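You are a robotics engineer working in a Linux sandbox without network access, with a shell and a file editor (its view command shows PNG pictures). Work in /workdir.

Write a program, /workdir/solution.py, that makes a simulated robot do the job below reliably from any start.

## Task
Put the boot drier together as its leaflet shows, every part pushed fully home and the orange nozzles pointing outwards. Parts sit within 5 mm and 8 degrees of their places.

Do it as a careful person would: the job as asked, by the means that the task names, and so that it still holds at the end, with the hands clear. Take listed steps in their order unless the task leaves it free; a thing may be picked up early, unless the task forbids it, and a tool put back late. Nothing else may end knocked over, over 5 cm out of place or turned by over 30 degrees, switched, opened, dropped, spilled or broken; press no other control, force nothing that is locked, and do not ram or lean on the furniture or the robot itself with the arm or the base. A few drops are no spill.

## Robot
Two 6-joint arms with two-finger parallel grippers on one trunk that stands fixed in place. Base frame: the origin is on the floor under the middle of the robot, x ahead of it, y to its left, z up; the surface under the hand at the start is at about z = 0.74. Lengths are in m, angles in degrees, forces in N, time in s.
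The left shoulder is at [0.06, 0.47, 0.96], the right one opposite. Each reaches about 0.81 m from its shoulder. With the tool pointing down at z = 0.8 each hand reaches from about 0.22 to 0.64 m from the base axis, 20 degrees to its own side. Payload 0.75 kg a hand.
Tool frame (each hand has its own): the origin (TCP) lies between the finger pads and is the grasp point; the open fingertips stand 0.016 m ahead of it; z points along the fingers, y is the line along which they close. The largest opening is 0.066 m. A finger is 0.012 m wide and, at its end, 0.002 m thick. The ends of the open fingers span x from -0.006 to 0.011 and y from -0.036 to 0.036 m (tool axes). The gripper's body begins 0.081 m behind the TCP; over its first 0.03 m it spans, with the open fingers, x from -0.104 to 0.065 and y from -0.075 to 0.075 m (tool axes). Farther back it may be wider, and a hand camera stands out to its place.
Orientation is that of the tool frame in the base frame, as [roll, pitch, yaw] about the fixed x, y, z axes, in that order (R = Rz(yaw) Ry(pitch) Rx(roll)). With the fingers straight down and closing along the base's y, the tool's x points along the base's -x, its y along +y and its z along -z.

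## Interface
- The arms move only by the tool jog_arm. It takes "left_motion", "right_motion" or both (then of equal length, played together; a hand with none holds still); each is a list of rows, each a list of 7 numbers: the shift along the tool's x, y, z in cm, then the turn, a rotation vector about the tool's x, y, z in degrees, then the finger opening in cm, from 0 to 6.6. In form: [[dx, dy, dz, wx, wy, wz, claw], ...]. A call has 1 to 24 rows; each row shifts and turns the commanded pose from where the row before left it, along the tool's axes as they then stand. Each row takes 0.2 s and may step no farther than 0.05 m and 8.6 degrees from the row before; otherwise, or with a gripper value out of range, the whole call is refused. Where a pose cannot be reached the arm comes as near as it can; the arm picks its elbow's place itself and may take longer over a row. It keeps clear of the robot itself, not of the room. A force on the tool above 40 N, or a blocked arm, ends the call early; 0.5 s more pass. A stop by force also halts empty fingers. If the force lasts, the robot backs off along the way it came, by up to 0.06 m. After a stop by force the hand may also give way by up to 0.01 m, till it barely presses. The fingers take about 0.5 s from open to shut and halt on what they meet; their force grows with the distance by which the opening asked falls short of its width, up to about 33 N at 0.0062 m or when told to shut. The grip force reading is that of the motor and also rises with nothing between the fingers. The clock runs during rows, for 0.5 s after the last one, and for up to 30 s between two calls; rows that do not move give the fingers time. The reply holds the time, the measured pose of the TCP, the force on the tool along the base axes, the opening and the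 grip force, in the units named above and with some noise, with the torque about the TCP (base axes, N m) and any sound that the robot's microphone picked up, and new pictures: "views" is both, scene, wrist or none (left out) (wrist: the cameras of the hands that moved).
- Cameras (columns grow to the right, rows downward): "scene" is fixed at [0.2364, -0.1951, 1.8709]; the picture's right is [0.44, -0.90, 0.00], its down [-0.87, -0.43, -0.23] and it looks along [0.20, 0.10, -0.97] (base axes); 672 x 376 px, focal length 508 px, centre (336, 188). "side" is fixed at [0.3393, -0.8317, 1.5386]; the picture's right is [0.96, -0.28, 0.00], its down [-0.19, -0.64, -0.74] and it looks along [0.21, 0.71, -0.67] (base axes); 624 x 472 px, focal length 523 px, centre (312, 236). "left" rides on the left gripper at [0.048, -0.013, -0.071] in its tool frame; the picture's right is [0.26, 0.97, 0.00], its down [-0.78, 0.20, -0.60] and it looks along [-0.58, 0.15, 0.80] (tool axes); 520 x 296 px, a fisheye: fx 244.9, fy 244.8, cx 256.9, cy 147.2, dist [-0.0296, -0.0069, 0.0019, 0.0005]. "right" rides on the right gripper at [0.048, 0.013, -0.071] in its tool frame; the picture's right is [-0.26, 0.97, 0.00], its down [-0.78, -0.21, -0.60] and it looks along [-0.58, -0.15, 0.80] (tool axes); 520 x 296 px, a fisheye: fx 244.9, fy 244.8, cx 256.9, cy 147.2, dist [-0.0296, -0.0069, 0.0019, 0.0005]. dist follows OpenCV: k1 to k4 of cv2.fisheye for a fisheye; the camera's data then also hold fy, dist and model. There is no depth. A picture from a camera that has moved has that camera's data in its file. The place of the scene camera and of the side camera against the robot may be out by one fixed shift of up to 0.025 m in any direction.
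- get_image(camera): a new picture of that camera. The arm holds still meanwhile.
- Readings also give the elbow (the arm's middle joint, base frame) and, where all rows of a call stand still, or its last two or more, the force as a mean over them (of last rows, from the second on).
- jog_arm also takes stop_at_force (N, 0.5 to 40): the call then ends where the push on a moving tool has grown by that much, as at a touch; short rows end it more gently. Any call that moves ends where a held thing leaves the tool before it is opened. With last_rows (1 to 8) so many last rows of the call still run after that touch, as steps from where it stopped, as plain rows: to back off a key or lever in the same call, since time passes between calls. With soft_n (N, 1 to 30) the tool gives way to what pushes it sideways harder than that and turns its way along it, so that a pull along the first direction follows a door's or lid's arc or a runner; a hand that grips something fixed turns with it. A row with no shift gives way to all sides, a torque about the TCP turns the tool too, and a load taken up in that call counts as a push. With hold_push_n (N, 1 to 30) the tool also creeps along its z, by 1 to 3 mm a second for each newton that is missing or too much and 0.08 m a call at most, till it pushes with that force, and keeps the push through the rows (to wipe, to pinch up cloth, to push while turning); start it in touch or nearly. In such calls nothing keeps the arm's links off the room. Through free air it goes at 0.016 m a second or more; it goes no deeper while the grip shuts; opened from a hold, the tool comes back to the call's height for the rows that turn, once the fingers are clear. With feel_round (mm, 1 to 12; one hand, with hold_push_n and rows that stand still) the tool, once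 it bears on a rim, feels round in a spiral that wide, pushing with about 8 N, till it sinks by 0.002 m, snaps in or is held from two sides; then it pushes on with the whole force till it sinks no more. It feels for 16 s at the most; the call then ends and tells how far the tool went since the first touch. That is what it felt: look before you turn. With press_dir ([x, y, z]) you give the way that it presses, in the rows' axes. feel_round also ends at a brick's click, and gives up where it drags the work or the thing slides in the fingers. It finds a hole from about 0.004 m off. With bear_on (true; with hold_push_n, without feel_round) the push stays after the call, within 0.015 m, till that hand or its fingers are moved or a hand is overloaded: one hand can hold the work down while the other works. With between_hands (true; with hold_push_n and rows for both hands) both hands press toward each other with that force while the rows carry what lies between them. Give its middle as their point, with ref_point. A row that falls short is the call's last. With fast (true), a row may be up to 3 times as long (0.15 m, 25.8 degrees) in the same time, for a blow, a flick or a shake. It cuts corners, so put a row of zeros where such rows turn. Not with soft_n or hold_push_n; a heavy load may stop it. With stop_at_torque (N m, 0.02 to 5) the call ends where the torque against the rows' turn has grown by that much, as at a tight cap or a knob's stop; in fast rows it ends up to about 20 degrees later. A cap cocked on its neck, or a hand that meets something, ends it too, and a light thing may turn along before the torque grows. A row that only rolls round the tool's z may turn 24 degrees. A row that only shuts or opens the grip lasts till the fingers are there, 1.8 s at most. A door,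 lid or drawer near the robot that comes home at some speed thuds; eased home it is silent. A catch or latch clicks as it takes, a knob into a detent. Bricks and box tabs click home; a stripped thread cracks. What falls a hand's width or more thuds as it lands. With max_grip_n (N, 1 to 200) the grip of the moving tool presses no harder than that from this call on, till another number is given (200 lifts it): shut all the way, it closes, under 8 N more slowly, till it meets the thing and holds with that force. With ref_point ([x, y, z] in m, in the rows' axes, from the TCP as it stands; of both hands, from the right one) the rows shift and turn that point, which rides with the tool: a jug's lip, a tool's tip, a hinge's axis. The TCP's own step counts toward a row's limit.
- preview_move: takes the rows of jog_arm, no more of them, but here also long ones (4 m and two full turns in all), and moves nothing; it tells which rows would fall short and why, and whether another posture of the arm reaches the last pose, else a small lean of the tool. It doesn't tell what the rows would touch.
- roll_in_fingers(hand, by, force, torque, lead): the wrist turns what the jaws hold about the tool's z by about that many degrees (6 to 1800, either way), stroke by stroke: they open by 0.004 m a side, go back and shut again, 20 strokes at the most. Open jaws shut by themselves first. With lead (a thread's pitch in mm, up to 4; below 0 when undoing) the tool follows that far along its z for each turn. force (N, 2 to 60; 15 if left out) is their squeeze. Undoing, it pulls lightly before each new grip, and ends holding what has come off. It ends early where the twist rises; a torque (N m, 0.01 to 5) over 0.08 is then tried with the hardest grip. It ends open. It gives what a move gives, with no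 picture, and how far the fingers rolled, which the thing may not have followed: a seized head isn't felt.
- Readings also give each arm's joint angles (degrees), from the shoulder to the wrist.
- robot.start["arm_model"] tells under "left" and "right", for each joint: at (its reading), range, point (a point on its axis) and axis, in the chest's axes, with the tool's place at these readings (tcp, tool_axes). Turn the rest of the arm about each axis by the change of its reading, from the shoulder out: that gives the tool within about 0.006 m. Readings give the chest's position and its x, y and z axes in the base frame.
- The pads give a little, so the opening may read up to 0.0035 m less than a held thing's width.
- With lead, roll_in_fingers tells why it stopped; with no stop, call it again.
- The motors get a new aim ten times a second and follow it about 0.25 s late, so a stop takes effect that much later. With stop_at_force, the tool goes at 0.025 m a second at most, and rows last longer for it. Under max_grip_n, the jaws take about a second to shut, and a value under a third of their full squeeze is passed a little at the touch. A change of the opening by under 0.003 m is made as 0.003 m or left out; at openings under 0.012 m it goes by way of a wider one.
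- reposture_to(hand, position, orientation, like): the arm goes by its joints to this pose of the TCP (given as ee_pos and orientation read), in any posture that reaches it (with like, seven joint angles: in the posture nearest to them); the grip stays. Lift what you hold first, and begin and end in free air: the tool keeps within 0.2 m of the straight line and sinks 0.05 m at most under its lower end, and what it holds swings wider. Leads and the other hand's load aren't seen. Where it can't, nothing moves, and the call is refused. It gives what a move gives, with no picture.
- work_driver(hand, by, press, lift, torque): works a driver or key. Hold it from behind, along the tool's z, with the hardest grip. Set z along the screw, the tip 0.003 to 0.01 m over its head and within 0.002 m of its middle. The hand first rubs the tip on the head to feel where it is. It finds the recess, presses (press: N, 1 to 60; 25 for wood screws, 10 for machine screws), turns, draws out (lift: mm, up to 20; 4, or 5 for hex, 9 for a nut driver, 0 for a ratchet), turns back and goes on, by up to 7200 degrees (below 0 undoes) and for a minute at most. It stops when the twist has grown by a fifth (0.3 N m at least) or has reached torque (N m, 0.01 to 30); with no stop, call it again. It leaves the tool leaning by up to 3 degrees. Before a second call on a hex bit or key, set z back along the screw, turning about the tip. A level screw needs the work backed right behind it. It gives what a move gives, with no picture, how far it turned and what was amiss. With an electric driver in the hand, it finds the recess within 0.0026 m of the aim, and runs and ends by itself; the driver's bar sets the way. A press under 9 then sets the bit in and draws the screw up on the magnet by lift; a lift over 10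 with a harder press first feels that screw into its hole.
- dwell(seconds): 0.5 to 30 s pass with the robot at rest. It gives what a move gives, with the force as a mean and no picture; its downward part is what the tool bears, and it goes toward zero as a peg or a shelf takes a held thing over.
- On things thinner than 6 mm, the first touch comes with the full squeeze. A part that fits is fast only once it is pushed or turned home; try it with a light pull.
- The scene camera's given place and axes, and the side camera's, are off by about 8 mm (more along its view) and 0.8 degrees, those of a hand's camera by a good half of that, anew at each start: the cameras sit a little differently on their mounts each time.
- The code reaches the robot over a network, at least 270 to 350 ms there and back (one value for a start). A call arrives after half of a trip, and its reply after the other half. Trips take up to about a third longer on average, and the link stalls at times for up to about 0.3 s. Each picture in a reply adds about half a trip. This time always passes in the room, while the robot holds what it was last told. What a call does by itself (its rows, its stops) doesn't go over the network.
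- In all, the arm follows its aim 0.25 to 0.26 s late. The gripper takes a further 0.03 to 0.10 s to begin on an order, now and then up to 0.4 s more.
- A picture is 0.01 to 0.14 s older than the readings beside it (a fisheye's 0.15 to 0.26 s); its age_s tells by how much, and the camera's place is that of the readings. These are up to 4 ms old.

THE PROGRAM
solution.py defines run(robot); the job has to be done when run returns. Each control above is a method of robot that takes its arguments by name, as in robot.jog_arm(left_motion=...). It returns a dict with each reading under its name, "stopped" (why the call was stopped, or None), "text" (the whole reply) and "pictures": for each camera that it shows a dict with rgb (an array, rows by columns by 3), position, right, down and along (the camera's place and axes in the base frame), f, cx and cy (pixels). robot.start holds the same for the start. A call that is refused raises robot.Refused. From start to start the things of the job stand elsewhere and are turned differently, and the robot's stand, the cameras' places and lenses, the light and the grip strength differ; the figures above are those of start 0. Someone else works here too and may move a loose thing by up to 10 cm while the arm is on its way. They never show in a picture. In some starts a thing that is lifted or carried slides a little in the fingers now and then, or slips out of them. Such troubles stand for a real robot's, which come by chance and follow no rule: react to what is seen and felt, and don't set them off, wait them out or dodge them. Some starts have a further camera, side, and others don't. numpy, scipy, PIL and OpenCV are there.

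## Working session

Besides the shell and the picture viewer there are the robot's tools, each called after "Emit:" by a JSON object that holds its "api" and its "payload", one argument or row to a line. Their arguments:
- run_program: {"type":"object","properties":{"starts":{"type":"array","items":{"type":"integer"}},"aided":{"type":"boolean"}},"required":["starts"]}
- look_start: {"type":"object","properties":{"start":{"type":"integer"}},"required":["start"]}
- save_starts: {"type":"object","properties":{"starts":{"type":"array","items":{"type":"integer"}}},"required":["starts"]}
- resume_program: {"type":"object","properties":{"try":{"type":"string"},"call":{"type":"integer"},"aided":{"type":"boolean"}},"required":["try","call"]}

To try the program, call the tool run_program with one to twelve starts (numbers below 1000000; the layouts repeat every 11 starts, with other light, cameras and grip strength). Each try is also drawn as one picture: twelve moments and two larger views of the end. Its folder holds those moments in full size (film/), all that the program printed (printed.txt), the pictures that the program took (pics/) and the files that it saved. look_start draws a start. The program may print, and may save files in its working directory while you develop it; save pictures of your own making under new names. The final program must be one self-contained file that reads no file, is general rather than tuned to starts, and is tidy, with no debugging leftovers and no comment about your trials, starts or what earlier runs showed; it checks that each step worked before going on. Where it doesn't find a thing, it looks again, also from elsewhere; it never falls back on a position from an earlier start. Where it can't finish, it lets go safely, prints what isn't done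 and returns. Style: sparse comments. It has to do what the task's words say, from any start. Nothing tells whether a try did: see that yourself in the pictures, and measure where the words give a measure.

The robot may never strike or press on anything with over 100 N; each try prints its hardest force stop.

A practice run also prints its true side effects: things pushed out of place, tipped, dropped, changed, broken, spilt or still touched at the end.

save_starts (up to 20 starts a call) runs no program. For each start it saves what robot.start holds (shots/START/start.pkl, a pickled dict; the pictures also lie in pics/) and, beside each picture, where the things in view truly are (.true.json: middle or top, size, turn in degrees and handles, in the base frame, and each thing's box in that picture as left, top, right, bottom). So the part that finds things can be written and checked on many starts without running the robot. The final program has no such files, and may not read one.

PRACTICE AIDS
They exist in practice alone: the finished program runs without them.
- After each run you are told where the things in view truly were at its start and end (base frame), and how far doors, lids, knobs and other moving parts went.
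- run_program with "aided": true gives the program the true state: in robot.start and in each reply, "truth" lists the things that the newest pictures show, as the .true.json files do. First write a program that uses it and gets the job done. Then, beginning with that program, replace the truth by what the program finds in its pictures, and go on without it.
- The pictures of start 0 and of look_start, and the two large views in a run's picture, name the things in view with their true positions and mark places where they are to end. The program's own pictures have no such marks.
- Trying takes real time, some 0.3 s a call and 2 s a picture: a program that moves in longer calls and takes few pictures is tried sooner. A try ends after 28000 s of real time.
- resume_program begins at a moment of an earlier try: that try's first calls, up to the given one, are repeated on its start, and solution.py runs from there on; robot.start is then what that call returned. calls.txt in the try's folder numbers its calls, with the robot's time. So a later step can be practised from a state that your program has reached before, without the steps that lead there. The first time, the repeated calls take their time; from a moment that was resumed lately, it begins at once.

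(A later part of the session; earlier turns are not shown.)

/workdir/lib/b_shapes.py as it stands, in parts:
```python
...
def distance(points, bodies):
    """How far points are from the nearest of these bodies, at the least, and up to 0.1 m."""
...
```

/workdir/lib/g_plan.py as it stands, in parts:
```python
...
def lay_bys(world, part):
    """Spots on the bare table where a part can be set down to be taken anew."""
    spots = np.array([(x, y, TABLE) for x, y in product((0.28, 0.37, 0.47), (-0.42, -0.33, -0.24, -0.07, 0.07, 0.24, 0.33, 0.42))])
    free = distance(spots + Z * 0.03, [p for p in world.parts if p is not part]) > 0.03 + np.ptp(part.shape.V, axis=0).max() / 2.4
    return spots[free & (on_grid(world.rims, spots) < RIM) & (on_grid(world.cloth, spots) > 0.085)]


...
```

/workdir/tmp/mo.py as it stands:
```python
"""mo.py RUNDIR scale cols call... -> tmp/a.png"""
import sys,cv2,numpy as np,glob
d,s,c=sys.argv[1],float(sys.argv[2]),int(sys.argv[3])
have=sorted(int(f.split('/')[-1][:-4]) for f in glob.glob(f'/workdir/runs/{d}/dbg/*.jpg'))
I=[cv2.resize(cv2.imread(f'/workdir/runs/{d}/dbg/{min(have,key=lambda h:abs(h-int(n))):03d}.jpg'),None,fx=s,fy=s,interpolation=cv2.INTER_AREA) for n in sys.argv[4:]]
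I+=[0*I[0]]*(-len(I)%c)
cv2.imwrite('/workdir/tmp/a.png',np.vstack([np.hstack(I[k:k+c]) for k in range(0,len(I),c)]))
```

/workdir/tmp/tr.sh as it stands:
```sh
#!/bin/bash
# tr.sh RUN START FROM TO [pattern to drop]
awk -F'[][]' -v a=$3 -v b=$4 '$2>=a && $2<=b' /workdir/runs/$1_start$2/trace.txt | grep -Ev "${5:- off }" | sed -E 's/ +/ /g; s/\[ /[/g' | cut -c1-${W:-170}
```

```bash
cd /workdir && W=170 tmp/tr.sh 034 84 316 440 | head -150
```

```text
[319] track [('base', 0.93, 237), ('long ', 0.83, 150), ('filte', 0.78, 20)] 0.3
[319] refit nozzle 0.84 60 
[319] SEATED nozzle 1 [-0.4 -0. -0.5 -2. -1.5 16.6] true [0.329 0.063 0.937] y91.0 t0 est [0.332 0.065 0.936]
[319] FETCH nozzle 50.8 right [0.426 -0.102 0.757] 90 [0. -0.985 -0.174] 0.066 askew -12
[323] track [('base', 0.94, 42), ('long ', 0.91, 46), ('filte', 0.63, 13), ('nozzl', 0.89, 96)] 1.7
[326] track [('base', 0.88, 22), ('long ', 0.89, 34), ('nozzl', 0.84, 96)] 1.3
[329] grasp miss [-2.969 -3.575 -2.515 -16.715 0.917 3.467]
[330] gripped nozzle 0.0426 0.042 31.3
[332] track [('base', 0.88, 33), ('long ', 0.92, 59)] 0.7
[332] refit nozzle 0.86 107 
[332] SET DOWN 32.1 [0.25 -0.209 0.758] 90.0 29.999999999999996
[335] track [('paddl', 0.71, 51)] 1.7
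[335] refit nozzle 0.81 108 
[337] lower [3.8 16.6 -1.7 4.1 -0.1 9.5] [-2.6 -2.5 2.6]
[338] lower [0. 10.6 -0.4 6.9 2.8 2.2] [0.5 1.2 1.8]
[339] lower [3.5 5.8 -1. 3.4 0.6 10.7] [-1.6 -3.4 1.8]
[340] lower [-0. 0.5 -1. 4.4 3.3 3.5] [1.4 0. 2. ]
[341] lower [4. -1.5 -2.2 9.2 -4.2 12.6] [-4.5 -2.1 8.5]
[342] lower [5. -2.4 -1.9 7.3 -9.8 17.8] [-3.1 -3.4 19.6]
[346] track [('nozzl', 0.89, 121)] 1.4
[346] FETCH nozzle 20.2 right [0.254 -0.205 0.757] 90 [0. -0.766 -0.643] 0.066 askew 0
[348] track [('paddl', 0.81, 18), ('nozzl', 0.9, 80)] 1.2
[350] track [('base', 0.76, 24), ('nozzl', 0.82, 110)] 2.6
[353] grasp miss [0.704 -1.562 -0.067 -4.377 -3.933 -13.388]
[354] gripped nozzle 0.043 0.042 30.5
[356] track [('base', 0.9, 60)] 0.2
[356] refit nozzle 0.75 93 JUMP[1,-1,2,-33,-127,-14]
[356] SET DOWN 31.8 [0.269 -0.288 0.758] 90.0 0.0
[358] track [('paddl', 0.84, 32)] 0.1
[358] refit nozzle 0.1 91 
[358] refit nozzle 0.1 91 
[361] lower [-1.4 13.8 1.1 -3.4 -7.7 -6.8] [1. -1. 7.3]
[362] lower [0.1 12.3 -0.9 11.5 -4.7 -2.1] [-4.9 -3.7 19. ]
[366] track [('paddl', 0.75, 20), ('nozzl', 0.88, 107)] 31.4
[366] FETCH nozzle 25.4 right [0.268 -0.292 0.757] 90 [0. -0.766 -0.643] 0.066 askew 0
[368] track [('paddl', 0.78, 19), ('nozzl', 0.91, 83)] 0.7
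[370] track [('nozzl', 0.84, 110)] 0.6
[372] grasp miss [-0.132 -0.764 0.01 -4.296 -5.282 -8.48 ]
[373] gripped nozzle 0.0435 0.042 30.9
[375] track [('paddl', 0.8, 24)] 0.2
[375] refit nozzle 0.71 85 JUMP[1,0,2,-36,-149,-9]
[375] SET DOWN 31.8 [0.412 -0.432 0.758] 90.0 -120.00000000000001
[378] track [('paddl', 0.83, 70), ('paddl', 0.63, 40)] 2.2
[378] refit nozzle 0.81 93 JUMP[-1,1,1,151,100,15]
[380] lower [-0.8 15.1 -2.4 2.5 -2.2 -7.9] [-2.5 -0.6 1. ]
[381] lower [2.6 9.1 -0.2 1. 0.2 -1.2] [1.6 -0.4 2.1]
[382] lower [1.4 5.8 -1.1 0.5 4.4 2.9] [-2.5 -2.1 3.1]
[383] lower [1.1 -0.3 -0.8 -0.5 2.8 2.5] [-3.1 -1.5 3.4]
[384] lower [-0.9 -1.8 -2.8 9.4 10.2 -0.3] [-5.8 -1.5 13.9]
[388] track [('paddl', 0.81, 28), ('paddl', 0.68, 28), ('nozzl', 0.84, 100)] 2.1
[388] FETCH nozzle 30.0 right [0.416 -0.433 0.758] 90 [0. -0.766 -0.643] 0.066 askew 0
[390] track [('paddl', 0.83, 54), ('paddl', 0.76, 105), ('nozzl', 0.9, 77)] 0.7
[394] track [('paddl', 0.74, 28), ('paddl', 0.65, 18), ('nozzl', 0.82, 112)] 1.1
[395] TROUBLE the right arm did not get there: something is in its way
[398] FETCH nozzle 33.1 right [0.416 -0.433 0.758] 89 [0. -0.766 -0.643] 0.066 askew 0
[400] track [('paddl', 0.7, 51), ('paddl', 0.76, 102), ('nozzl', 0.9, 87)] 7.8
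[404] track [('paddl', 0.63, 27), ('paddl', 0.65, 20), ('nozzl', 0.82, 113)] 2.9
[405] TROUBLE the right arm did not get there: something is in its way
[408] FETCH nozzle 36.2 right [0.414 -0.433 0.758] 90 [0. -0.766 -0.643] 0.066 askew 0
[410] track [('paddl', 0.14, 53), ('paddl', 0.69, 100), ('nozzl', 0.82, 80)] 16.6
[410] refit paddle 0.82 57 JUMP[6,-3,0,1,-4,49]
[414] track [('paddl', 0.73, 25), ('paddl', 0.33, 14), ('nozzl', 0.78, 100)] 3.7
[415] TROUBLE the right arm did not get there: something is in its way
[418] FETCH nozzle 39.2 right [0.415 -0.433 0.758] 90 [0. -0.766 -0.643] 0.066 askew 0
[420] track [('paddl', 0.75, 63), ('paddl', 0.34, 60), ('nozzl', 0.86, 85)] 9.8
[420] refit paddle 0.78 74 JUMP[0,-4,-1,0,-14,65]
[422] track [('paddl', 0.74, 24), ('nozzl', 0.81, 110)] 4.5
[423] TROUBLE the right arm did not get there: something is in its way
[426] FETCH nozzle 40.0 right [0.416 -0.433 0.758] 90 [0. -0.766 -0.643] 0.066 askew 0
[429] track [('paddl', 0.74, 70), ('nozzl', 0.84, 136)] 21.4
[433] track [('paddl', 0.77, 26), ('nozzl', 0.8, 145)] 6.4
[434] TROUBLE the right arm did not get there: something is in its way
[437] FETCH nozzle 41.2 right [0.417 -0.433 0.757] 89 [0. -0.985 -0.174] 0.066 askew 0
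[439] track [('paddl', 0.18, 15), ('nozzl', 0.92, 94)] 4.3
```

```bash
cd /workdir && ls runs/034_start84/dbg | tr '\n' ' ' | cut -c1-1200; echo; grep -n "^39[0-9]\|^40[0-6]" runs/034_start84/calls.txt | cut -c1-200; sed -n 50,92p lib/f_world.py
```

```text
006.jpg 009.jpg 011.jpg 013.jpg 015.jpg 017.jpg 019.jpg 022.jpg 024.jpg 026.jpg 031.jpg 035.jpg 037.jpg 041.jpg 046.jpg 049.jpg 053.jpg 055.jpg 059.jpg 064.jpg 069.jpg 073.jpg 077.jpg 079.jpg 083.jpg 087.jpg 089.jpg 093.jpg 099.jpg 102.jpg 107.jpg 109.jpg 113.jpg 116.jpg 120.jpg 126.jpg 135.jpg 138.jpg 140.jpg 142.jpg 146.jpg 151.jpg 155.jpg 157.jpg 161.jpg 180.jpg 184.jpg 188.jpg 192.jpg 195.jpg 199.jpg 203.jpg 206.jpg 225.jpg 228.jpg 231.jpg 235.jpg 237.jpg 241.jpg 247.jpg 255.jpg 258.jpg 263.jpg 268.jpg 281.jpg 283.jpg 285.jpg 287.jpg 290.jpg 293.jpg 297.jpg 301.jpg 303.jpg 305.jpg 319.jpg 323.jpg 326.jpg 332.jpg 335.jpg 346.jpg 348.jpg 350.jpg 356.jpg 358.jpg 366.jpg 368.jpg 370.jpg 375.jpg 378.jpg 388.jpg 390.jpg 394.jpg 400.jpg 404.jpg 410.jpg 414.jpg 420.jpg 422.jpg 429.jpg 433.jpg 439.jpg 441.jpg 446.jpg 448.jpg 459.jpg 461.jpg 464.jpg 468.jpg 470.jpg 479.jpg 481.jpg 483.jpg 488.jpg 490.jpg 500.jpg 503.jpg 505.jpg 509.jpg 512.jpg 521.jpg 523.jpg 526.jpg 530.jpg 533.jpg 544.jpg 547.jpg 550.jpg 554.jpg 556.jpg 559.jpg 576.jpg 578.jpg 581.jpg 586.jpg 591.jpg 595.jpg 599.jpg 603.jpg 620.jpg 624.jpg 628.jpg 632.jpg 635.jpg 638.jpg 652.jpg 654.jpg 657.jpg 661.jpg 673.jpg 675.jpg 

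390:390 868.8 s get_image
391:391 871.5 s jog_arm
392:392 874.1 s jog_arm
393:393 876.6 s jog_arm
394:394 877.0 s get_image
395:395 879.2 s jog_arm
396:396 880.6 s jog_arm
397:397 882.0 s jog_arm
398:398 884.5 s jog_arm
399:399 888.3 s jog_arm
400:400 888.6 s get_image
401:401 891.4 s jog_arm
402:402 893.4 s jog_arm
403:403 895.3 s jog_arm
404:404 895.6 s get_image
405:405 897.9 s jog_arm
406:406 899.2 s jog_arm
PADDLE = Kind("paddle", paddle_shape(), 2, [(0, 0.986, 0.167), (0.99, 0, -0.14)],
              [(Y, (0, 0, 58), 16, 0), (X, (0, 0, 55), 54, 3), (X, (0, 0, 55), 54, 6, 5), (X, (0, 0, 14), 42, 4)])
KINDS = [BASE, LONG_PIPE, SHORT_PIPE, NOZZLE, PADDLE, FILTER]


class Part(Frame):
    def __init__(self, kind, T):
        super().__init__(None, T, kind.shape)
        self.kind, self.sightings, self.misses, self.seated = kind, 0, 0, False
        self.rest, self.grasp, self.setbacks, self.doubted = kind.rest_of(T), None, 0, False
        self.shunned = {side: np.zeros(len(kind.grasps)) for side in SIDES}
        if kind is FILTER and lean(T) < 5:
            self.hidden_below = 0.013


# ---------------------------------------------------------------- what is on the table

AREA = np.array([(0.19, -0.7), (0.76, 0.7)])
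CELL, RIM = 0.01, 0.016
GRID = np.stack(np.meshgrid(*[np.arange(a, b, CELL) for a, b in AREA.T], TABLE + 0.015, indexing="ij"), -1)[:, :, 0]
PLATFORM = Solid(shift(Z * TABLE), block_shape((-400, 175, -800, 800, 0, 95)))
LEAFLET = Solid(shift((0.71, 0, TABLE)) @ turn(Y, 20), block_shape((0, 200, -650, 30, 0, 290)))


def in_area(P):
    return np.all((P[..., :2] > AREA[0]) & (P[..., :2] < AREA[1]), axis=-1)


def on_grid(values, P):
    cell = np.clip((P[..., :2] - AREA[0]) / CELL + 0.5, 0, np.array(values.shape) - 1).astype(int)
    return values[cell[..., 0], cell[..., 1]]


class World:
    def __init__(self, robot):
        self.robot, self.belief, self.parts, self.hints, self.dropped = robot, Belief(), [], [], False
        left, right = (Arm(robot, side, self.belief) for side in SIDES)
        self.arms, left.other, right.other = {"left": left, "right": right}, right, left
        self.coloured, self.plain = np.zeros((2, *GRID.shape[:2]))
        self.cloth, self.rims = np.full(GRID.shape[:2], np.inf), np.full(GRID.shape[:2], RIM)
        self.rearward = 0.5 * X  # where the base's back points; the longer, the surer

    def of(self, kind):
```

```bash
cd /workdir && python tmp/mo.py 034_start84 1 3 388 390 394 398 410 414
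```

```text
(no output)
```

View /workdir/tmp/a.png

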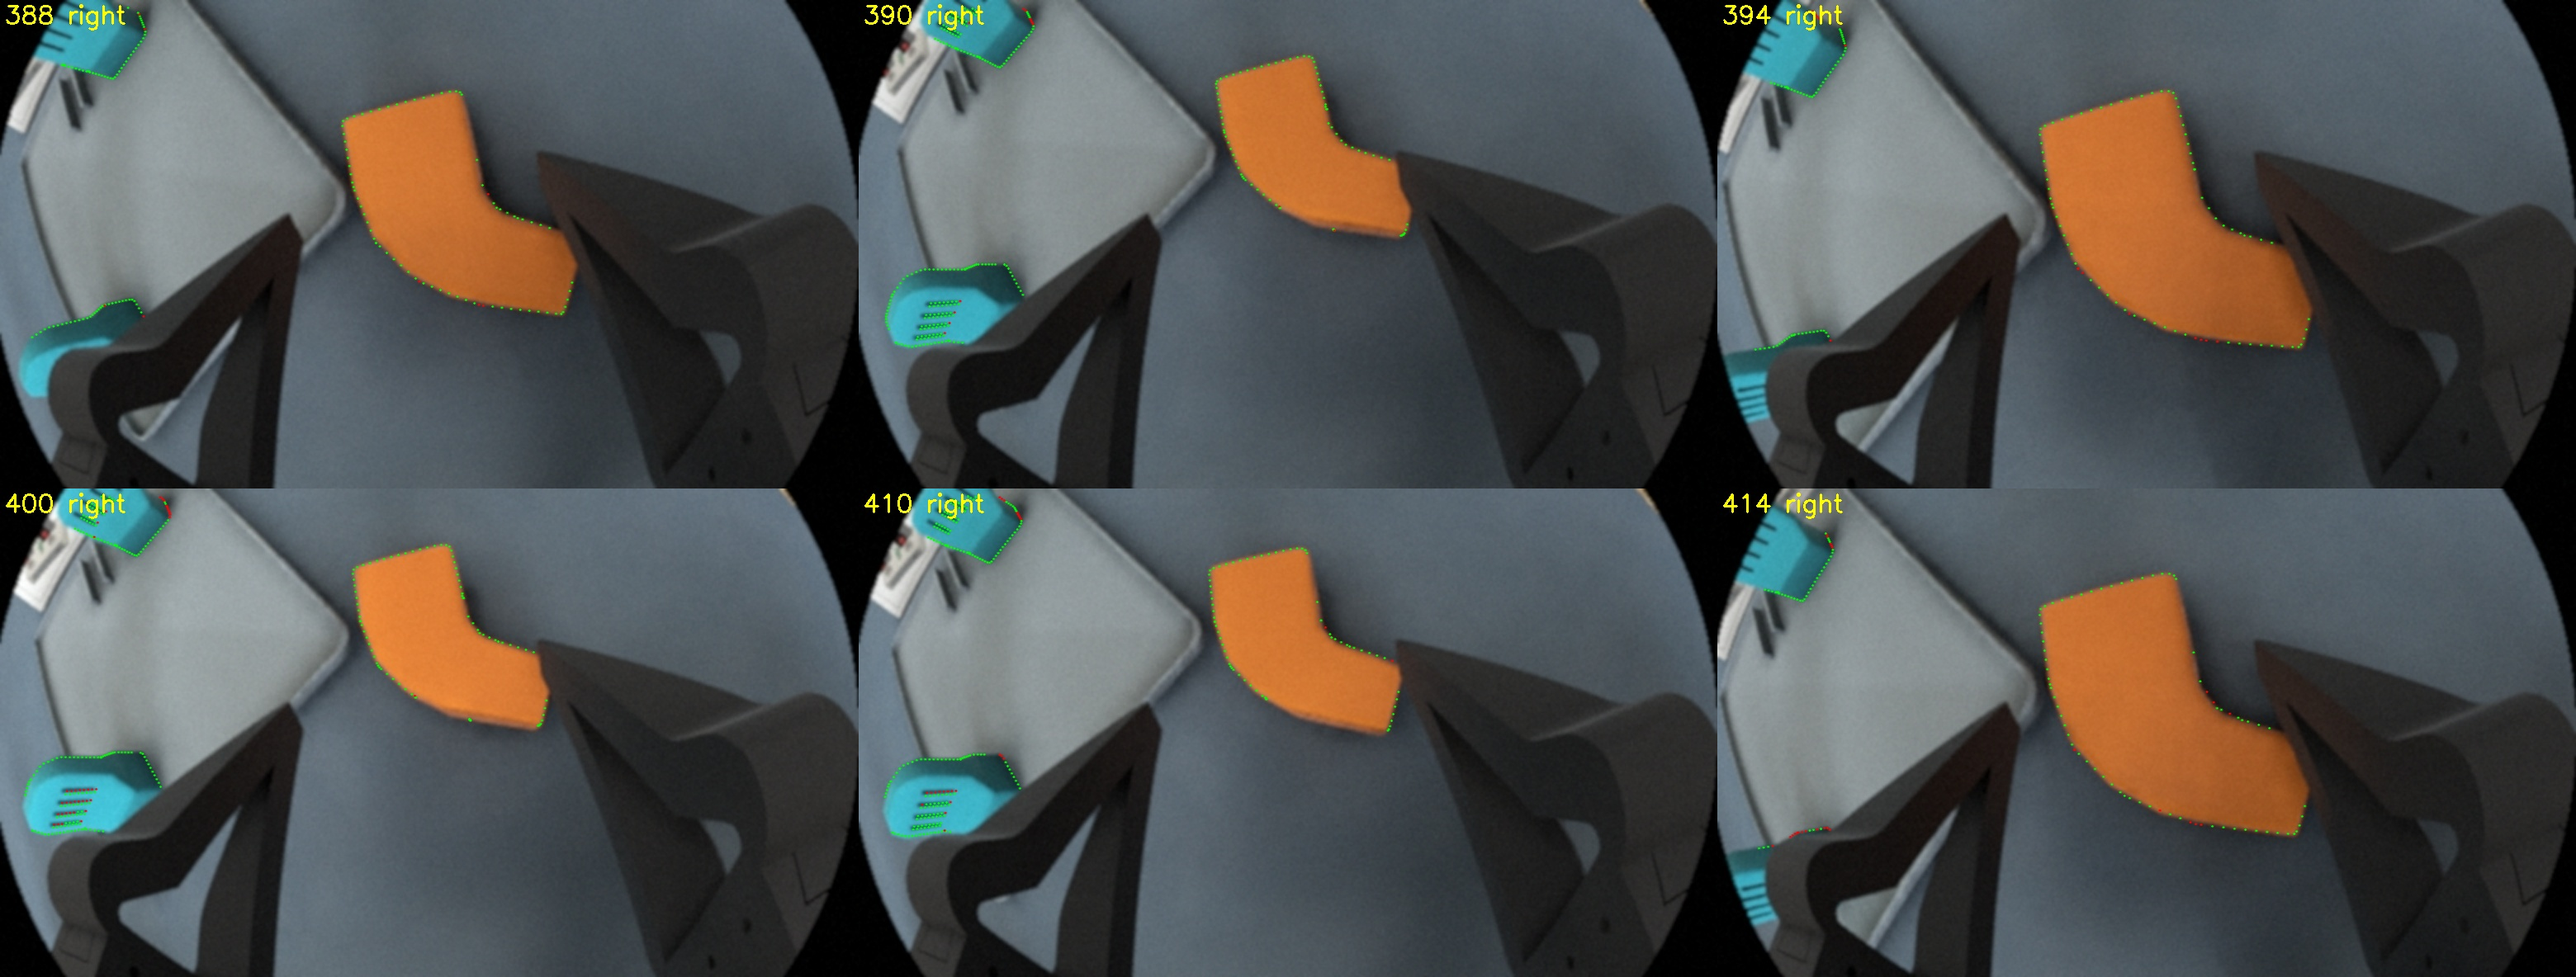

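```bash
cd /workdir && cat tmp/t44.py; cat lib/dev.py; cat head.py stress.txt; ls runs/034_start85/ck | tail -8 | tr '\n' ' '; ls runs/034_start87/ck | tail -12 | tr '\n' ' '; cat tmp/mo.py
```

```text
import sys; sys.path[:0]=['/workdir/lib']
import dev,time,re,glob
from h_job import *
def first_ck(d):
    n=re.search(r'\[(\d+)\] FETCH',open(f'{d}/trace.txt').read()).group(1); return f'{d}/ck/{n}.pkl'
def dry(job,verbose=False):
    w=job.world; out=[]
    for step in job.steps:
        for n in range(3):
            seats=job.seats(step); loose=[p for p in w.of(step.kind) if not p.seated]; tag=''
            pick=cheapest(Plan(w,p,seats).pick() for p in loose)
            if pick.cost>1.5*REGRASP:
                c=pick.cost; pick=cheapest(Plan(w,p,seats,lay_bys(w,p)).pick(range(-48,49,12)) for p in loose); tag=f'(was {c:.0f} a{pick.angle})'
            if np.isfinite(pick.cost): break
            o=cheapest(clear_away(w,p) for p in loose)
            if not np.isfinite(o.cost): break
            out.append('clear '+o.part.kind.name); s=lay_bys(w,o.part); s=s[np.argmin(np.linalg.norm(s[:,:2]-[0.3,np.sign(o.part.T[1,3])*0.36],axis=1))]
            w.put(o.part,None,shift((s-o.part.T[:3,3])*[1,1,0])@o.part.T,SEATED)
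        part=pick.part or loose[0]
        out.append(f"{pick.cost:.0f}{pick.arm.side[0]}{tag}"+(f'FAIL{part.T[:2,3].round(3)}{heading(part.T[:,0]):.0f}' if not np.isfinite(pick.cost) else ''))
        part.seated,step.part=True,part; w.put(part,job.support(step),seats[0],SEATED)
    return out
if __name__=='__main__':
  for d in ('runs/024_start37','runs/024_start35'):
    for x,y in ((0.275,-0.015),(0.283,-0.015),(0.291,-0.015),(0.298,-0.015),(0.308,-0.015),(0.32,-0.015),(0.29,0.02),(0.29,-0.05)):
        job=dev.restore(first_ck(d),None); job.world.put(job.base,None,shift((x,y,TABLE))@turn(Z,-91),SEATED)
        t=time.time(); 
        if job.world.missing(): job.steps=job.steps[:7]
        print(d[-2:],x,y,*dry(job),f'{time.time()-t:.0f}s',flush=True)
"""Development aids; stripped from the final program."""
import os, pickle, time, numpy as np, cv2, sys
np.set_printoptions(suppress=True, linewidth=220, precision=3, legacy='1.25')
LEVEL = 1
STATE = dict(n=0, calls=0, t0=time.time(), draw=True, truth={}, pic=None, cam=None, log=[], record=False)
NAMES = {'base':'boot drier base','filter':'charcoal filter','nozzle':'boot nozzle','paddle':'glove paddle','long pipe':'long pipe','short pipe':'short pipe'}
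OFF = {'boot drier base': (0, 0.004, 0.0372), 'boot nozzle': (-0.014, 0, 0.0387)}
def trace(*a, level=1):
    if level <= LEVEL:
        if STATE.get('file'):
            with open('trace.txt', 'a') as f: print(f"[{STATE['calls']}]", *a, file=f)
        else: print(f"[{STATE['calls']}]", *a, flush=True)
def guarded(f, robot):
    STATE['file'] = True
    try: f(Spy(robot))
    except Exception:
        import traceback; t = traceback.format_exc(); trace(t[-1500:]); print('EXC', t.strip().split('\n')[-1])
    pickle.dump(STATE['log'], open('loads.pkl', 'wb'))
class Spy:
    def __init__(s, robot): s._r = robot; s.start = robot.start; s.Refused = robot.Refused; s.note(robot.start)
    def note(s, r):
        if r.get('truth'): STATE['truth'] = r['truth']
    def __getattr__(s, name):
        f = getattr(s._r, name)
        def call(**k):
            STATE['calls'] += 1
            r = f(**k); s.note(r)
            odd = [l for l in r.get('text', '').split('\n') if not l.startswith(('left', 'right', 'chest', 'time_s', 'stop'))]
            if name != 'get_image' and (odd or r.get('stopped')): trace('   >>', name, r.get('stopped'), odd)
            if STATE['record']: STATE['log'].append((name, k, r))
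            return r
        return call
def record(arm):
    STATE['log'].append((STATE['calls'], arm.side, arm.aim.copy(), arm.q.copy(), arm.force, np.array(arm.reply[arm.side + '_ft_torque']), arm.reply['stopped']))
def true_pose(t):
    from a_geometry import shift, turn, Y, Z
    T = shift(np.array(t['centre'])) @ turn(Z, t['yaw'])
    o = OFF.get(t['name'], (0, 0, t['size'][2] / 2)); return T @ shift(np.array([o[0], o[1], -o[2]]))
def report(job):
    from a_geometry import heading, lean
    out = []
    for p in job.world.parts:
        s = f"{p.kind.name[:3]}{p.sightings}({p.T[0,3]:.3f},{p.T[1,3]:.3f},{p.T[2,3]:.3f},{heading(p.T[:,0]):.0f},{lean(p.T):.0f})"
        ts = [t for t in STATE['truth'] if t['name'] == NAMES[p.kind.name] and 'size' in t]
        if ts:
            t = min(ts, key=lambda t: np.linalg.norm(true_pose(t)[:3, 3] - p.T[:3, 3])); T = true_pose(t); e = (p.T[:3, 3] - T[:3, 3]) * 1000
            if np.linalg.norm(e) < 45: s += f"e[{e[0]:.0f} {e[1]:.0f} {e[2]:.0f} y{(heading(p.T[:,0]) - t['yaw'] + 90) % 180 - 90:.0f} t{t['tilt']}]"
        out.append(s)
    trace('PARTS', ' '.join(out), f"{time.time() - STATE['t0']:.0f}s cpu {time.process_time():.0f}s")
def _ids():
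    import f_world as w
    return {**{k.name: k for k in w.KINDS}, **{k.name + ' shape': k.shape for k in w.KINDS}}
def checkpoint(job):
    ids = {id(v): k for k, v in _ids().items()}; ids[id(job.world.robot)] = 'robot'
    class P(pickle.Pickler):
        def persistent_id(s, o): return ids.get(id(o))
    os.makedirs('ck', exist_ok=True)
    with open(f"ck/{STATE['calls']}.pkl", 'wb') as f: P(f).dump((job, STATE['n'], STATE['calls']))
    trace('checkpoint', level=2)
def restore(path, robot):
    ids = _ids(); ids['robot'] = robot
    class U(pickle.Unpickler):
        def persistent_load(s, k): return ids[k]
    job, STATE['n'], STATE['calls'] = U(open(path, 'rb')).load()
    return job
def snap(world, a, picture=None):
    from d_vision import outline, edges_near
    if picture is not None:
        STATE['n'] += 1; STATE['pic'] = picture; STATE['cam'] = a
        trace('pic', STATE['n'], a, level=2); return
    if not STATE['draw']: return
    view = a; s = 2
    im = cv2.resize(np.asarray(STATE['pic']['rgb'])[:, :, ::-1], None, fx=s, fy=s, interpolation=cv2.INTER_CUBIC)
    sc = world.screens(view)
    for b in world.parts:
        i, U, n, w = outline(view, b, sc)
        if not len(i): continue
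        at, pw = edges_near(view, U, n, b.shape.tones[i], 3)
        for u, o in zip(U, (pw * np.exp(-0.5 * at ** 2)).max(1) > 0.4):
            cv2.circle(im, tuple(np.round(((u + 0.5) * s - 0.5) * 16).astype(int)), 12, (0, 255, 0) if o else (0, 0, 255), -1, cv2.LINE_AA, 4)
    cv2.putText(im, f"{STATE['calls']} {STATE['cam']}", (5, 28), 0, 1, (0, 255, 255), 2)
    os.makedirs('dbg', exist_ok=True); cv2.imwrite(f"dbg/{STATE['calls']:03d}.jpg", im)
def truth_of(p):
    ts = [t for t in STATE['truth'] if t['name'] == NAMES[p.kind.name] and 'size' in t]
    if not ts: return ''
    t = min(ts, key=lambda t: np.linalg.norm(true_pose(t)[:3, 3] - p.T[:3, 3]))
    return f"true {true_pose(t)[:3, 3].round(4)} y{t['yaw']} t{t['tilt']} est {p.T[:3, 3].round(4)}"
import os; os.environ['OMP_NUM_THREADS']='1'; os.environ['OPENBLAS_NUM_THREADS']='1'
import sys; sys.path.insert(0,'/workdir/lib')
import cv2; cv2.setNumThreads(1)
import dev
from h_job import *
import h_job
def run(robot): dev.guarded(main, robot)
import random
_rng = random.Random(int(os.getcwd().split('start')[-1].split('_')[0]) + 1)
_go, _deliver = Job.go, Job.deliver
def go(self, arm, q, alone=True):
    part = arm.held
    if part and getattr(self, 'drop_at', None) is not None:
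        share, self.drop_at = self.drop_at, None
        self.park(arm.other)
        path = [arm.q, *Room(self.world, arm).route(q)]
        fine = np.vstack([np.linspace(a, b, 20)[1:] for a, b in zip(path, path[1:])])
        if share > 0.02: arm.follow(list(fine[:max(1, int(share * len(fine)))][::-1][::6][::-1]))
        dev.trace('DROP', part.kind.name, round(share, 2), part.T[:3, 3].round(3))
        arm.grip(min(OPEN, arm.width + 0.012)); arm.grip(0.0); self.patience += 1
        raise Trouble('test drop')
    _go(self, arm, q, alone)
def deliver(self, arm, step):
    done = self.__dict__.setdefault('tried', [])
    if self.steps.index(step) not in done:
        done.append(self.steps.index(step))
        if _rng.random() < 0.4: self.drop_at = _rng.choice([0, _rng.random(), _rng.random(), _rng.random(), _rng.random(), 1])
    _deliver(self, arm, step)
Job.go, Job.deliver = go, deliver
main=h_job.run
375.pkl 377.pkl 379.pkl 38.pkl 381.pkl 51.pkl 67.pkl 84.pkl 200.pkl 202.pkl 205.pkl 207.pkl 209.pkl 211.pkl 214.pkl 29.pkl 45.pkl 63.pkl 81.pkl 98.pkl """mo.py RUNDIR scale cols call... -> tmp/a.png"""
import sys,cv2,numpy as np,glob
d,s,c=sys.argv[1],float(sys.argv[2]),int(sys.argv[3])
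have=sorted(int(f.split('/')[-1][:-4]) for f in glob.glob(f'/workdir/runs/{d}/dbg/*.jpg'))
I=[cv2.resize(cv2.imread(f'/workdir/runs/{d}/dbg/{min(have,key=lambda h:abs(h-int(n))):03d}.jpg'),None,fx=s,fy=s,interpolation=cv2.INTER_AREA) for n in sys.argv[4:]]
I+=[0*I[0]]*(-len(I)%c)
cv2.imwrite('/workdir/tmp/a.png',np.vstack([np.hstack(I[k:k+c]) for k in range(0,len(I),c)]))
```

```bash
cd /workdir && python tmp/mo.py 034_start85 0.6 3 308 353 358 362 368 373 && cp tmp/a.png tmp/b.png && python tmp/mo.py 034_start87 0.6 3 186 190 194 196 198 202 && python -c "
import cv2,numpy as np
cv2.imwrite('tmp/a.png',np.vstack([cv2.imread('tmp/b.png'),cv2.imread('tmp/a.png')]))"
```

```text
(no output)
```

View /workdir/tmp/a.png

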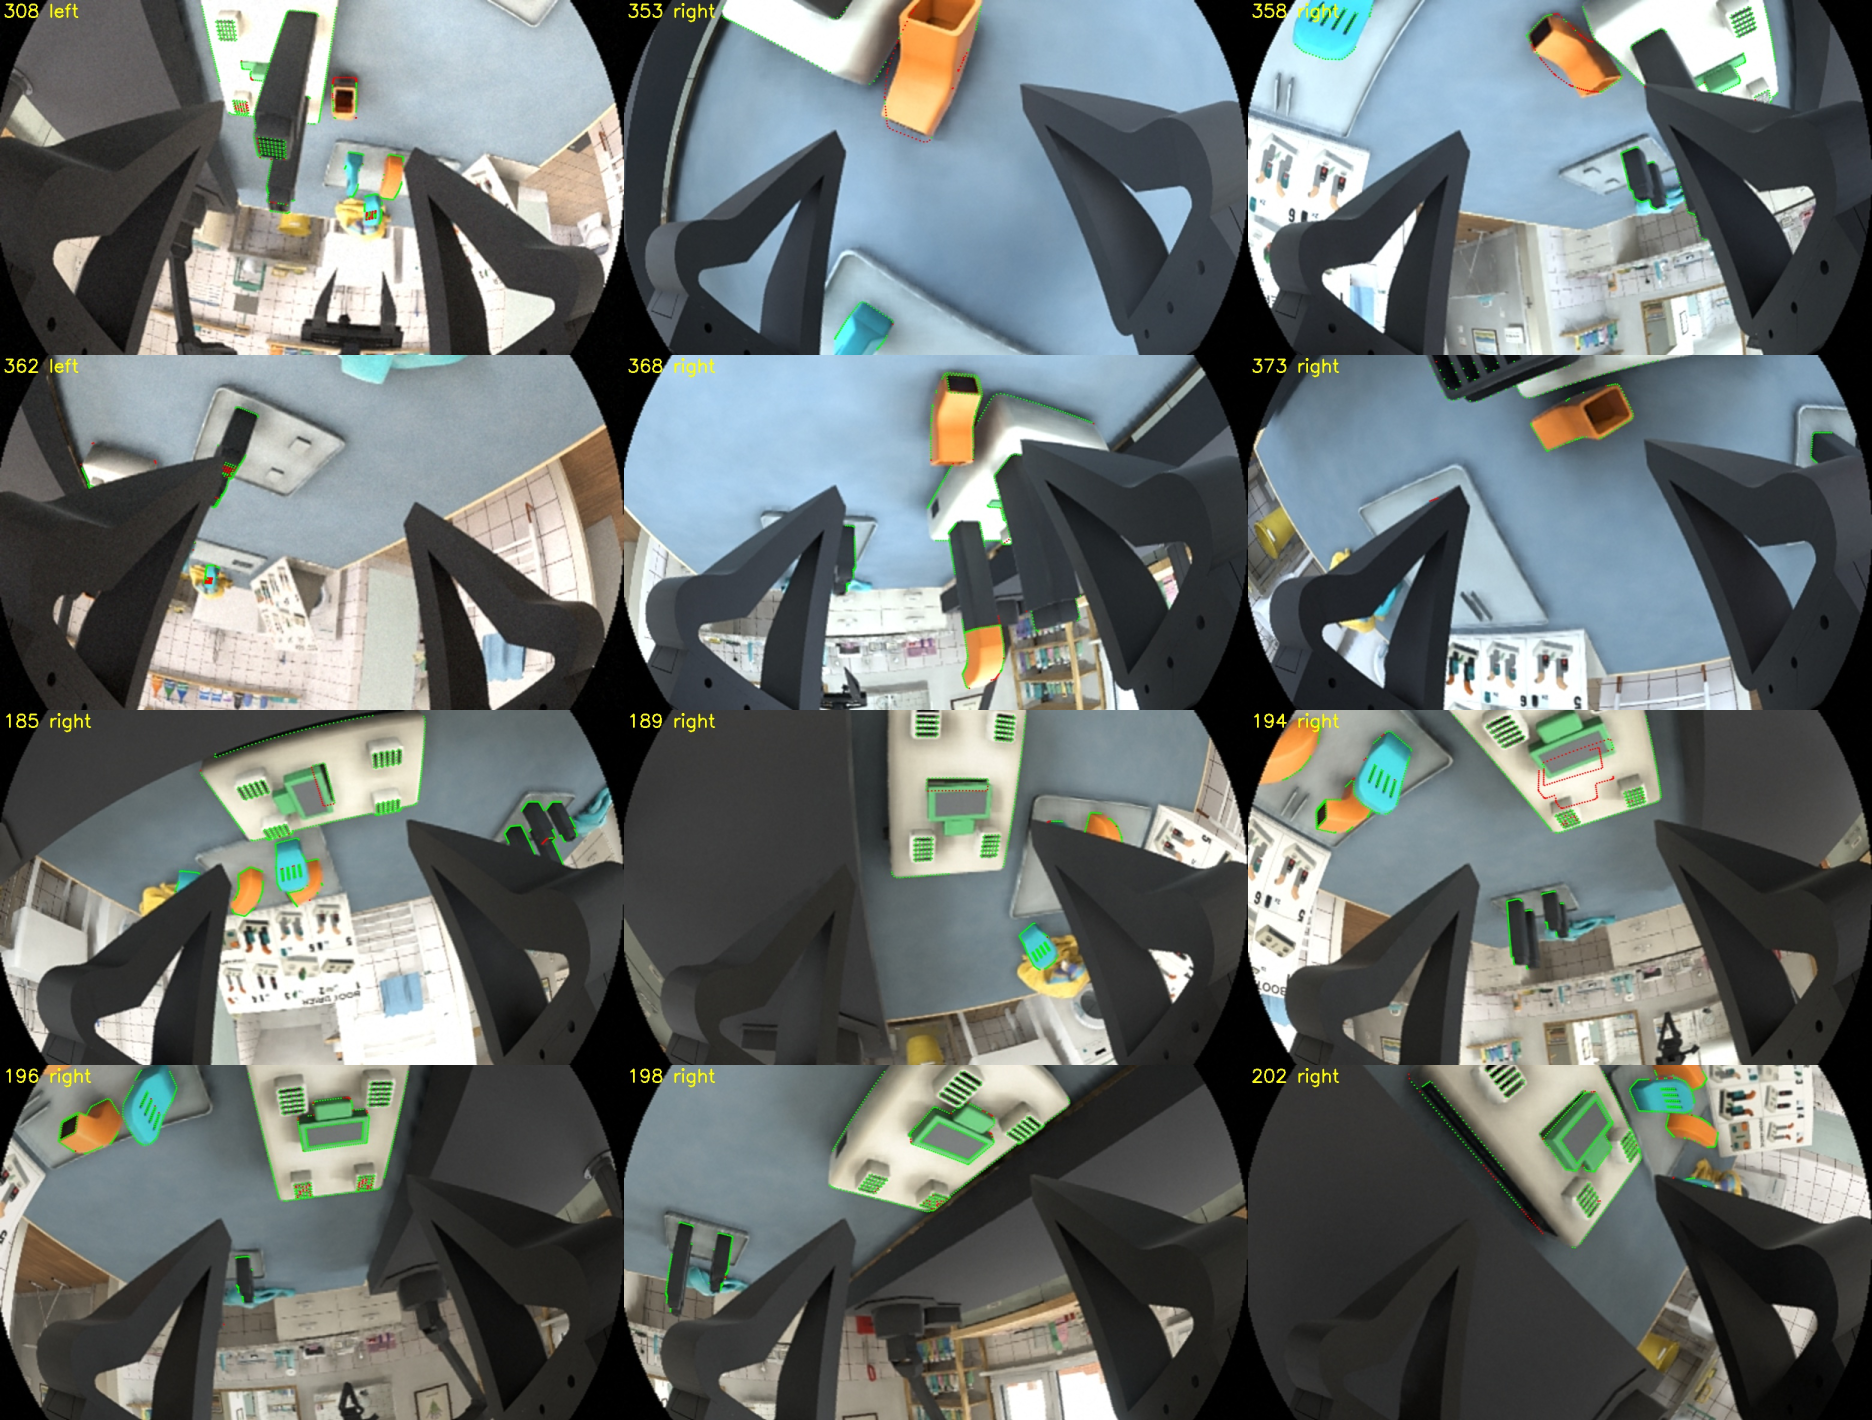

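```bash
cd /workdir && for d in runs/0[12]*_start* runs/032*; do if grep -q "slipped out" $d/printed.txt 2>/dev/null && ! grep -q DROP $d/trace.txt 2>/dev/null; then echo "== $d $(grep -h 'slipped out' $d/printed.txt | tr '\n' ';')"; grep -n "left the\|leaves\|>> .*slip\|>> .*held\|forget" $d/trace.txt 2>/dev/null | cut -c1-170 | head -6; fi; done; ls -d runs/* | wc -l
```

```text
== runs/021_start27 the long pipe slipped out of the fingers;
68:[90] forget base [ 0.43  -0.001  0.74 ]
172:[235]    >> jog_arm stopped in row 7 (left hand): the held thing left the tool; the commanded pose is now the measured one []
173:[235] TROUBLE the left arm did not get there: stopped in row 7 (left hand): the held thing left the tool; the commanded pose is now the measured one
174:[236] forget long pipe [0.324 0.059 0.812]
188:[246] forget filter [ 0.291 -0.006  0.76 ]
199:[254] forget filter [ 0.285 -0.001  0.765]
== runs/024_start38 the nozzle slipped out of the fingers;
95:[121] forget base [ 0.315 -0.021  0.739]
221:[292]    >> jog_arm stopped in row 7 (right hand): the held thing left the tool; the commanded pose is now the measured one []
222:[292] TROUBLE the right arm did not get there: stopped in row 7 (right hand): the held thing left the tool; the commanded pose is now the measured one
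223:[293] forget nozzle [ 0.5   -0.396  0.855]
90
```

```bash
cd /workdir && for d in runs/*_start*; do f=$d/trace.txt; [ -f $f ] || f=$d/printed.txt; if ! grep -q DROP $f 2>/dev/null; then n=$(grep -c "SEATED" $f); m=$(grep -n ">>.*left the tool" $f | cut -c1-60 | tr '\n' ';'); echo "$d seated=$n $m"; fi; done | awk '$2!="seated=0" || NF>2' | cut -c6-170
```

```text
002_start4 seated= 
009_start22 seated=0 33:[38]    >> jog_arm stopped in row 5 (left hand): the held;
020_start22 seated=5 
020_start25 seated=4 284:[419]    >> jog_arm stopped in row 9 (right hand): the h;
021_start22 seated=9 
021_start25 seated=9 46:[53]    >> jog_arm stopped in row 7 (left hand): the held;
021_start26 seated=9 
021_start27 seated=10 172:[235]    >> jog_arm stopped in row 7 (left hand): the he;
024_start35 seated=9 
024_start36 seated=9 
024_start37 seated=4 
024_start38 seated=9 221:[292]    >> jog_arm stopped in row 7 (right hand): the h;
024_start39 seated=9 
024_start40 seated=10 
024_start44 seated=9 
024_start46 seated=9 
025_start47 seated=9 
025_start48 seated=9 
025_start54 seated=9 
025_start57 seated=9 87:[102]    >> jog_arm stopped in row 7 (right hand): the he;
028_start48 seated=2 
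030_start61 seated=9 
030_start62 seated=9 
031_start63 seated=9 54:[70]    >> jog_arm stopped in row 10 (left hand): the hel;
031_start64 seated=9 
032_start65 seated=9 
032_start66 seated=9 
032_start67 seated=9 
032_start68 seated=9 
032_start69 seated=9 
032_start70 seated=9 
032_start71 seated=9 99:[125]    >> jog_arm stopped in row 7 (left hand): the hel;
032_start72 seated=9 
032_start73 seated=10 54:[64]    >> jog_arm stopped in row 8 (right hand): the hel;
032_start74 seated=9 60:[69]    >> jog_arm stopped in row 6 (left hand): the held;
032_start75 seated=9 
033_start76 seated=1 grep: runs/002_start4/printed.txt: No such file or directory
grep: runs/002_start4/printed.txt: No such file or directory
```

```bash
cd /workdir && cat > tmp/t61.py <<'EOF'
import sys; sys.path[:0]=['/workdir/lib','/workdir/tmp']
from t60 import *
I=[]
for s in range(65,76):
    job,step,part=stage(f'runs/032_start{s}',3); w=job.world
    L=lay_bys(w,part)
    print(s,[(round(x,2),round(y,2)) for x,y,_ in L])
    im=np.full((*w.rims.shape,3),255,np.uint8); im[w.rims>=RIM]=(200,200,200); im[w.cloth<0.085]=im[w.cloth<0.085]*[1,1,0.8]; im[w.cloth<0]=(255,100,0)
    im[distance(GRID,w.parts)<=0.002]=0
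    im=cv2.resize(im,None,fx=4,fy=4,interpolation=cv2.INTER_NEAREST)
    for p in L:
        c=((p[:2]-AREA[0])/CELL*4).astype(int); cv2.circle(im,(int(c[1]),int(c[0])),4,(0,0,255),-1)
    im=np.ascontiguousarray(im[::-1,::-1]); cv2.putText(im,str(s),(5,25),0,0.8,(0,0,0),2); im[-1]=0; im[:,-1]=0
    I.append(im)
I.append(I[0]*0)
cv2.imwrite('tmp/a.png',np.vstack([np.hstack(I[k:k+3]) for k in range(0,12,3)]))
EOF
python tmp/t61.py
```

```text
65 []
66 []
67 []
68 []
69 []
70 []
71 []
72 []
73 []
74 []
75 []
```

View /workdir/tmp/a.png

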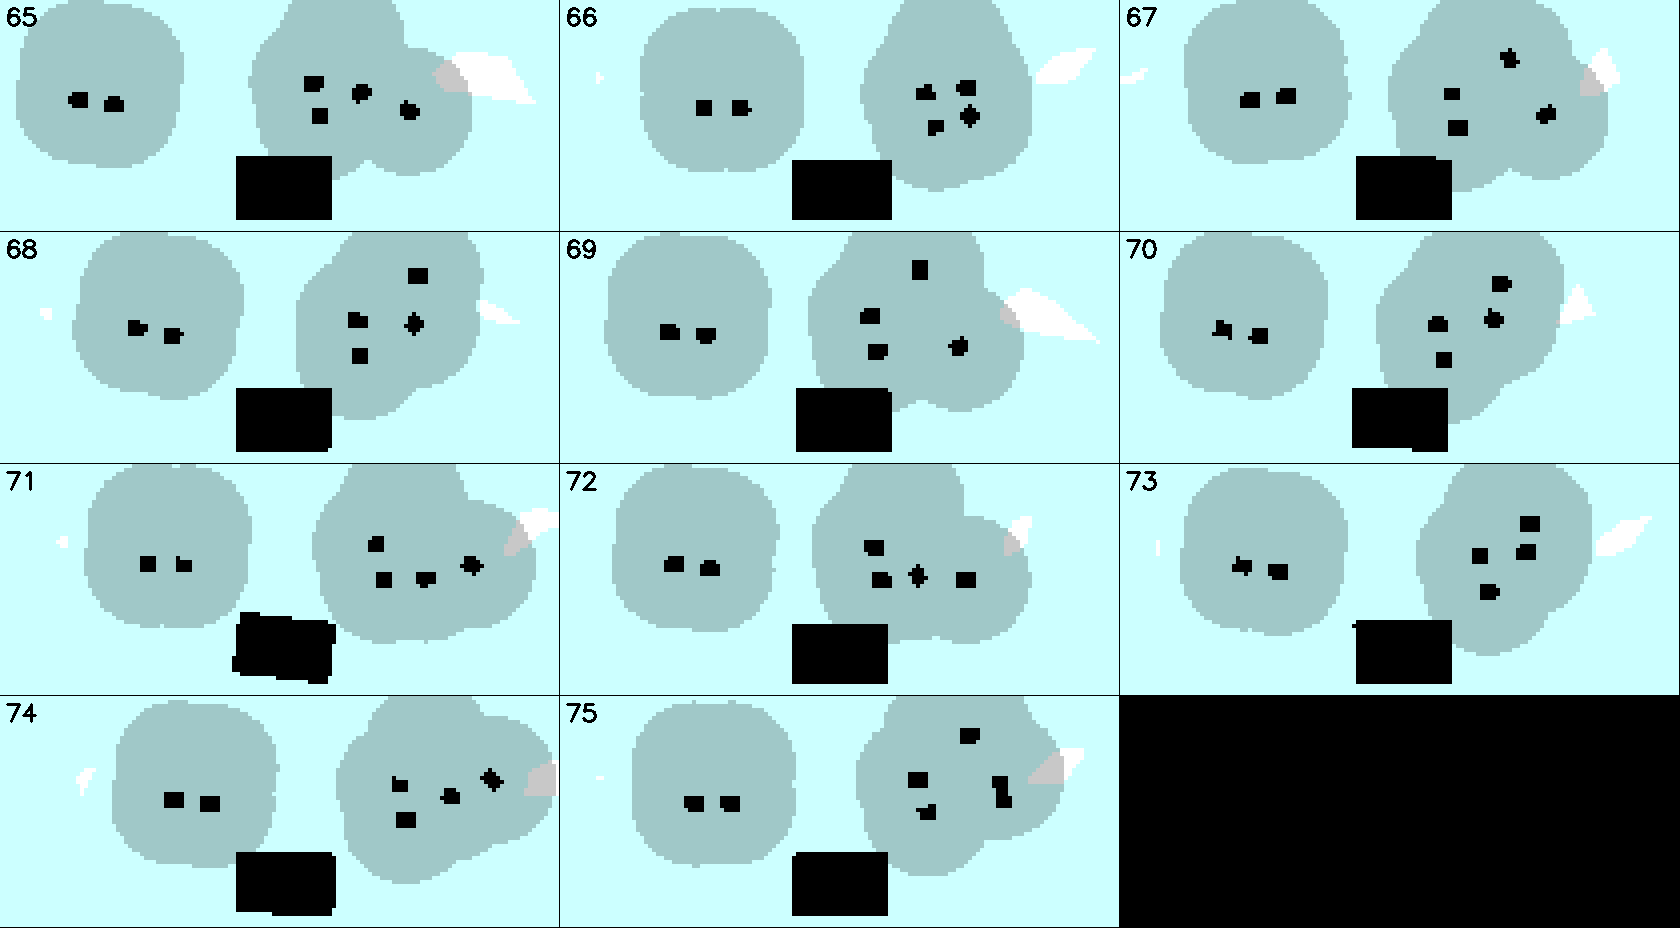

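```bash
cd /workdir && sed -i "s/range(65,76)/range(82,88)/; s/032_start/034_start/; s/^I.append(I\[0\]\*0)//; s/range(0,12,3)/range(0,6,3)/" tmp/t61.py && sed -i "s/032_start66/034_start86/" tmp/t60.py && python tmp/t61.py && (python tmp/t60.py 40 0 4 > tmp/o1.txt 2>&1 &  python tmp/t60.py 40 2 6 8 > tmp/o2.txt 2>&1; wait); cat tmp/o1.txt tmp/o2.txt
```

```text
82 [(0.28, -0.42), (0.28, -0.33), (0.28, -0.24), (0.28, 0.24), (0.28, 0.33), (0.28, 0.42), (0.37, 0.42), (0.47, -0.07), (0.47, 0.07)]
83 [(0.28, -0.42), (0.28, -0.33), (0.28, -0.24), (0.28, 0.24), (0.28, 0.33), (0.28, 0.42), (0.47, 0.07)]
84 [(0.28, -0.42), (0.28, -0.33), (0.28, -0.24), (0.28, 0.24), (0.28, 0.33), (0.28, 0.42), (0.37, -0.42), (0.47, 0.07)]
85 [(0.28, -0.42), (0.28, -0.33), (0.28, -0.24), (0.28, 0.24), (0.28, 0.33), (0.28, 0.42), (0.37, 0.42), (0.47, -0.07)]
86 [(0.28, -0.42), (0.28, -0.33), (0.28, -0.24), (0.28, 0.24), (0.28, 0.33), (0.28, 0.42), (0.37, -0.42), (0.47, 0.07)]
87 [(0.28, -0.42), (0.28, -0.33), (0.28, -0.24), (0.28, 0.24), (0.28, 0.33), (0.28, 0.42), (0.37, 0.24), (0.47, 0.07), (0.47, 0.24)]
filter 290 grasps  finite 0.9 by rest {1: (1.0, 45.0), 2: (0.85, 18.0)} plan 3s all 11s
   no way: 2(0.52,0.29,0.78) 2(0.19,0.25,0.78) 2(0.39,0.03,0.78) 2(0.26,0.13,0.78)
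numpy/_core/fromnumeric.py:3860: RuntimeWarning: Mean of empty slice.
  return _methods._mean(a, axis=axis, dtype=dtype,
numpy/_core/_methods.py:144: RuntimeWarning: invalid value encountered in scalar divide
  ret = ret.dtype.type(ret / rcount)
nozzle 282 grasps  finite 0.8 by rest {1: (0.0, nan), 2: (0.79, 44.0), 3: (1.0, 11.0), 4: (0.5, 6.0), 5: (1.0, 27.0)} plan 2s all 18s
   no way: 4(0.33,0.16,0.76) 2(0.41,0.03,0.76) 4(0.40,0.28,0.76) 2(0.45,0.04,0.76) 1(0.43,-0.00,0.76) 4(0.38,0.21,0.76) 4(0.33,0.15,0.76) 2(0.56,0.02,0.76)
long pipe 472 grasps  finite 0.98 by rest {1: (0.96, 8.0), 2: (1.0, 7.0)} plan 4s all 16s
   no way: 1(0.30,-0.16,0.76)
short pipe 648 grasps  finite 0.95 by rest {1: (0.94, 14.0), 2: (0.96, 17.0)} plan 6s all 24s
   no way: 2(0.27,-0.16,0.76) 1(0.39,-0.11,0.76)
paddle 302 grasps  finite 0.9 by rest {1: (0.94, 15.0), 2: (0.86, 12.0)} plan 2s all 12s
   no way: 2(0.39,-0.08,0.77) 2(0.45,-0.01,0.77) 2(0.19,0.11,0.77) 1(0.59,-0.04,0.75)
```

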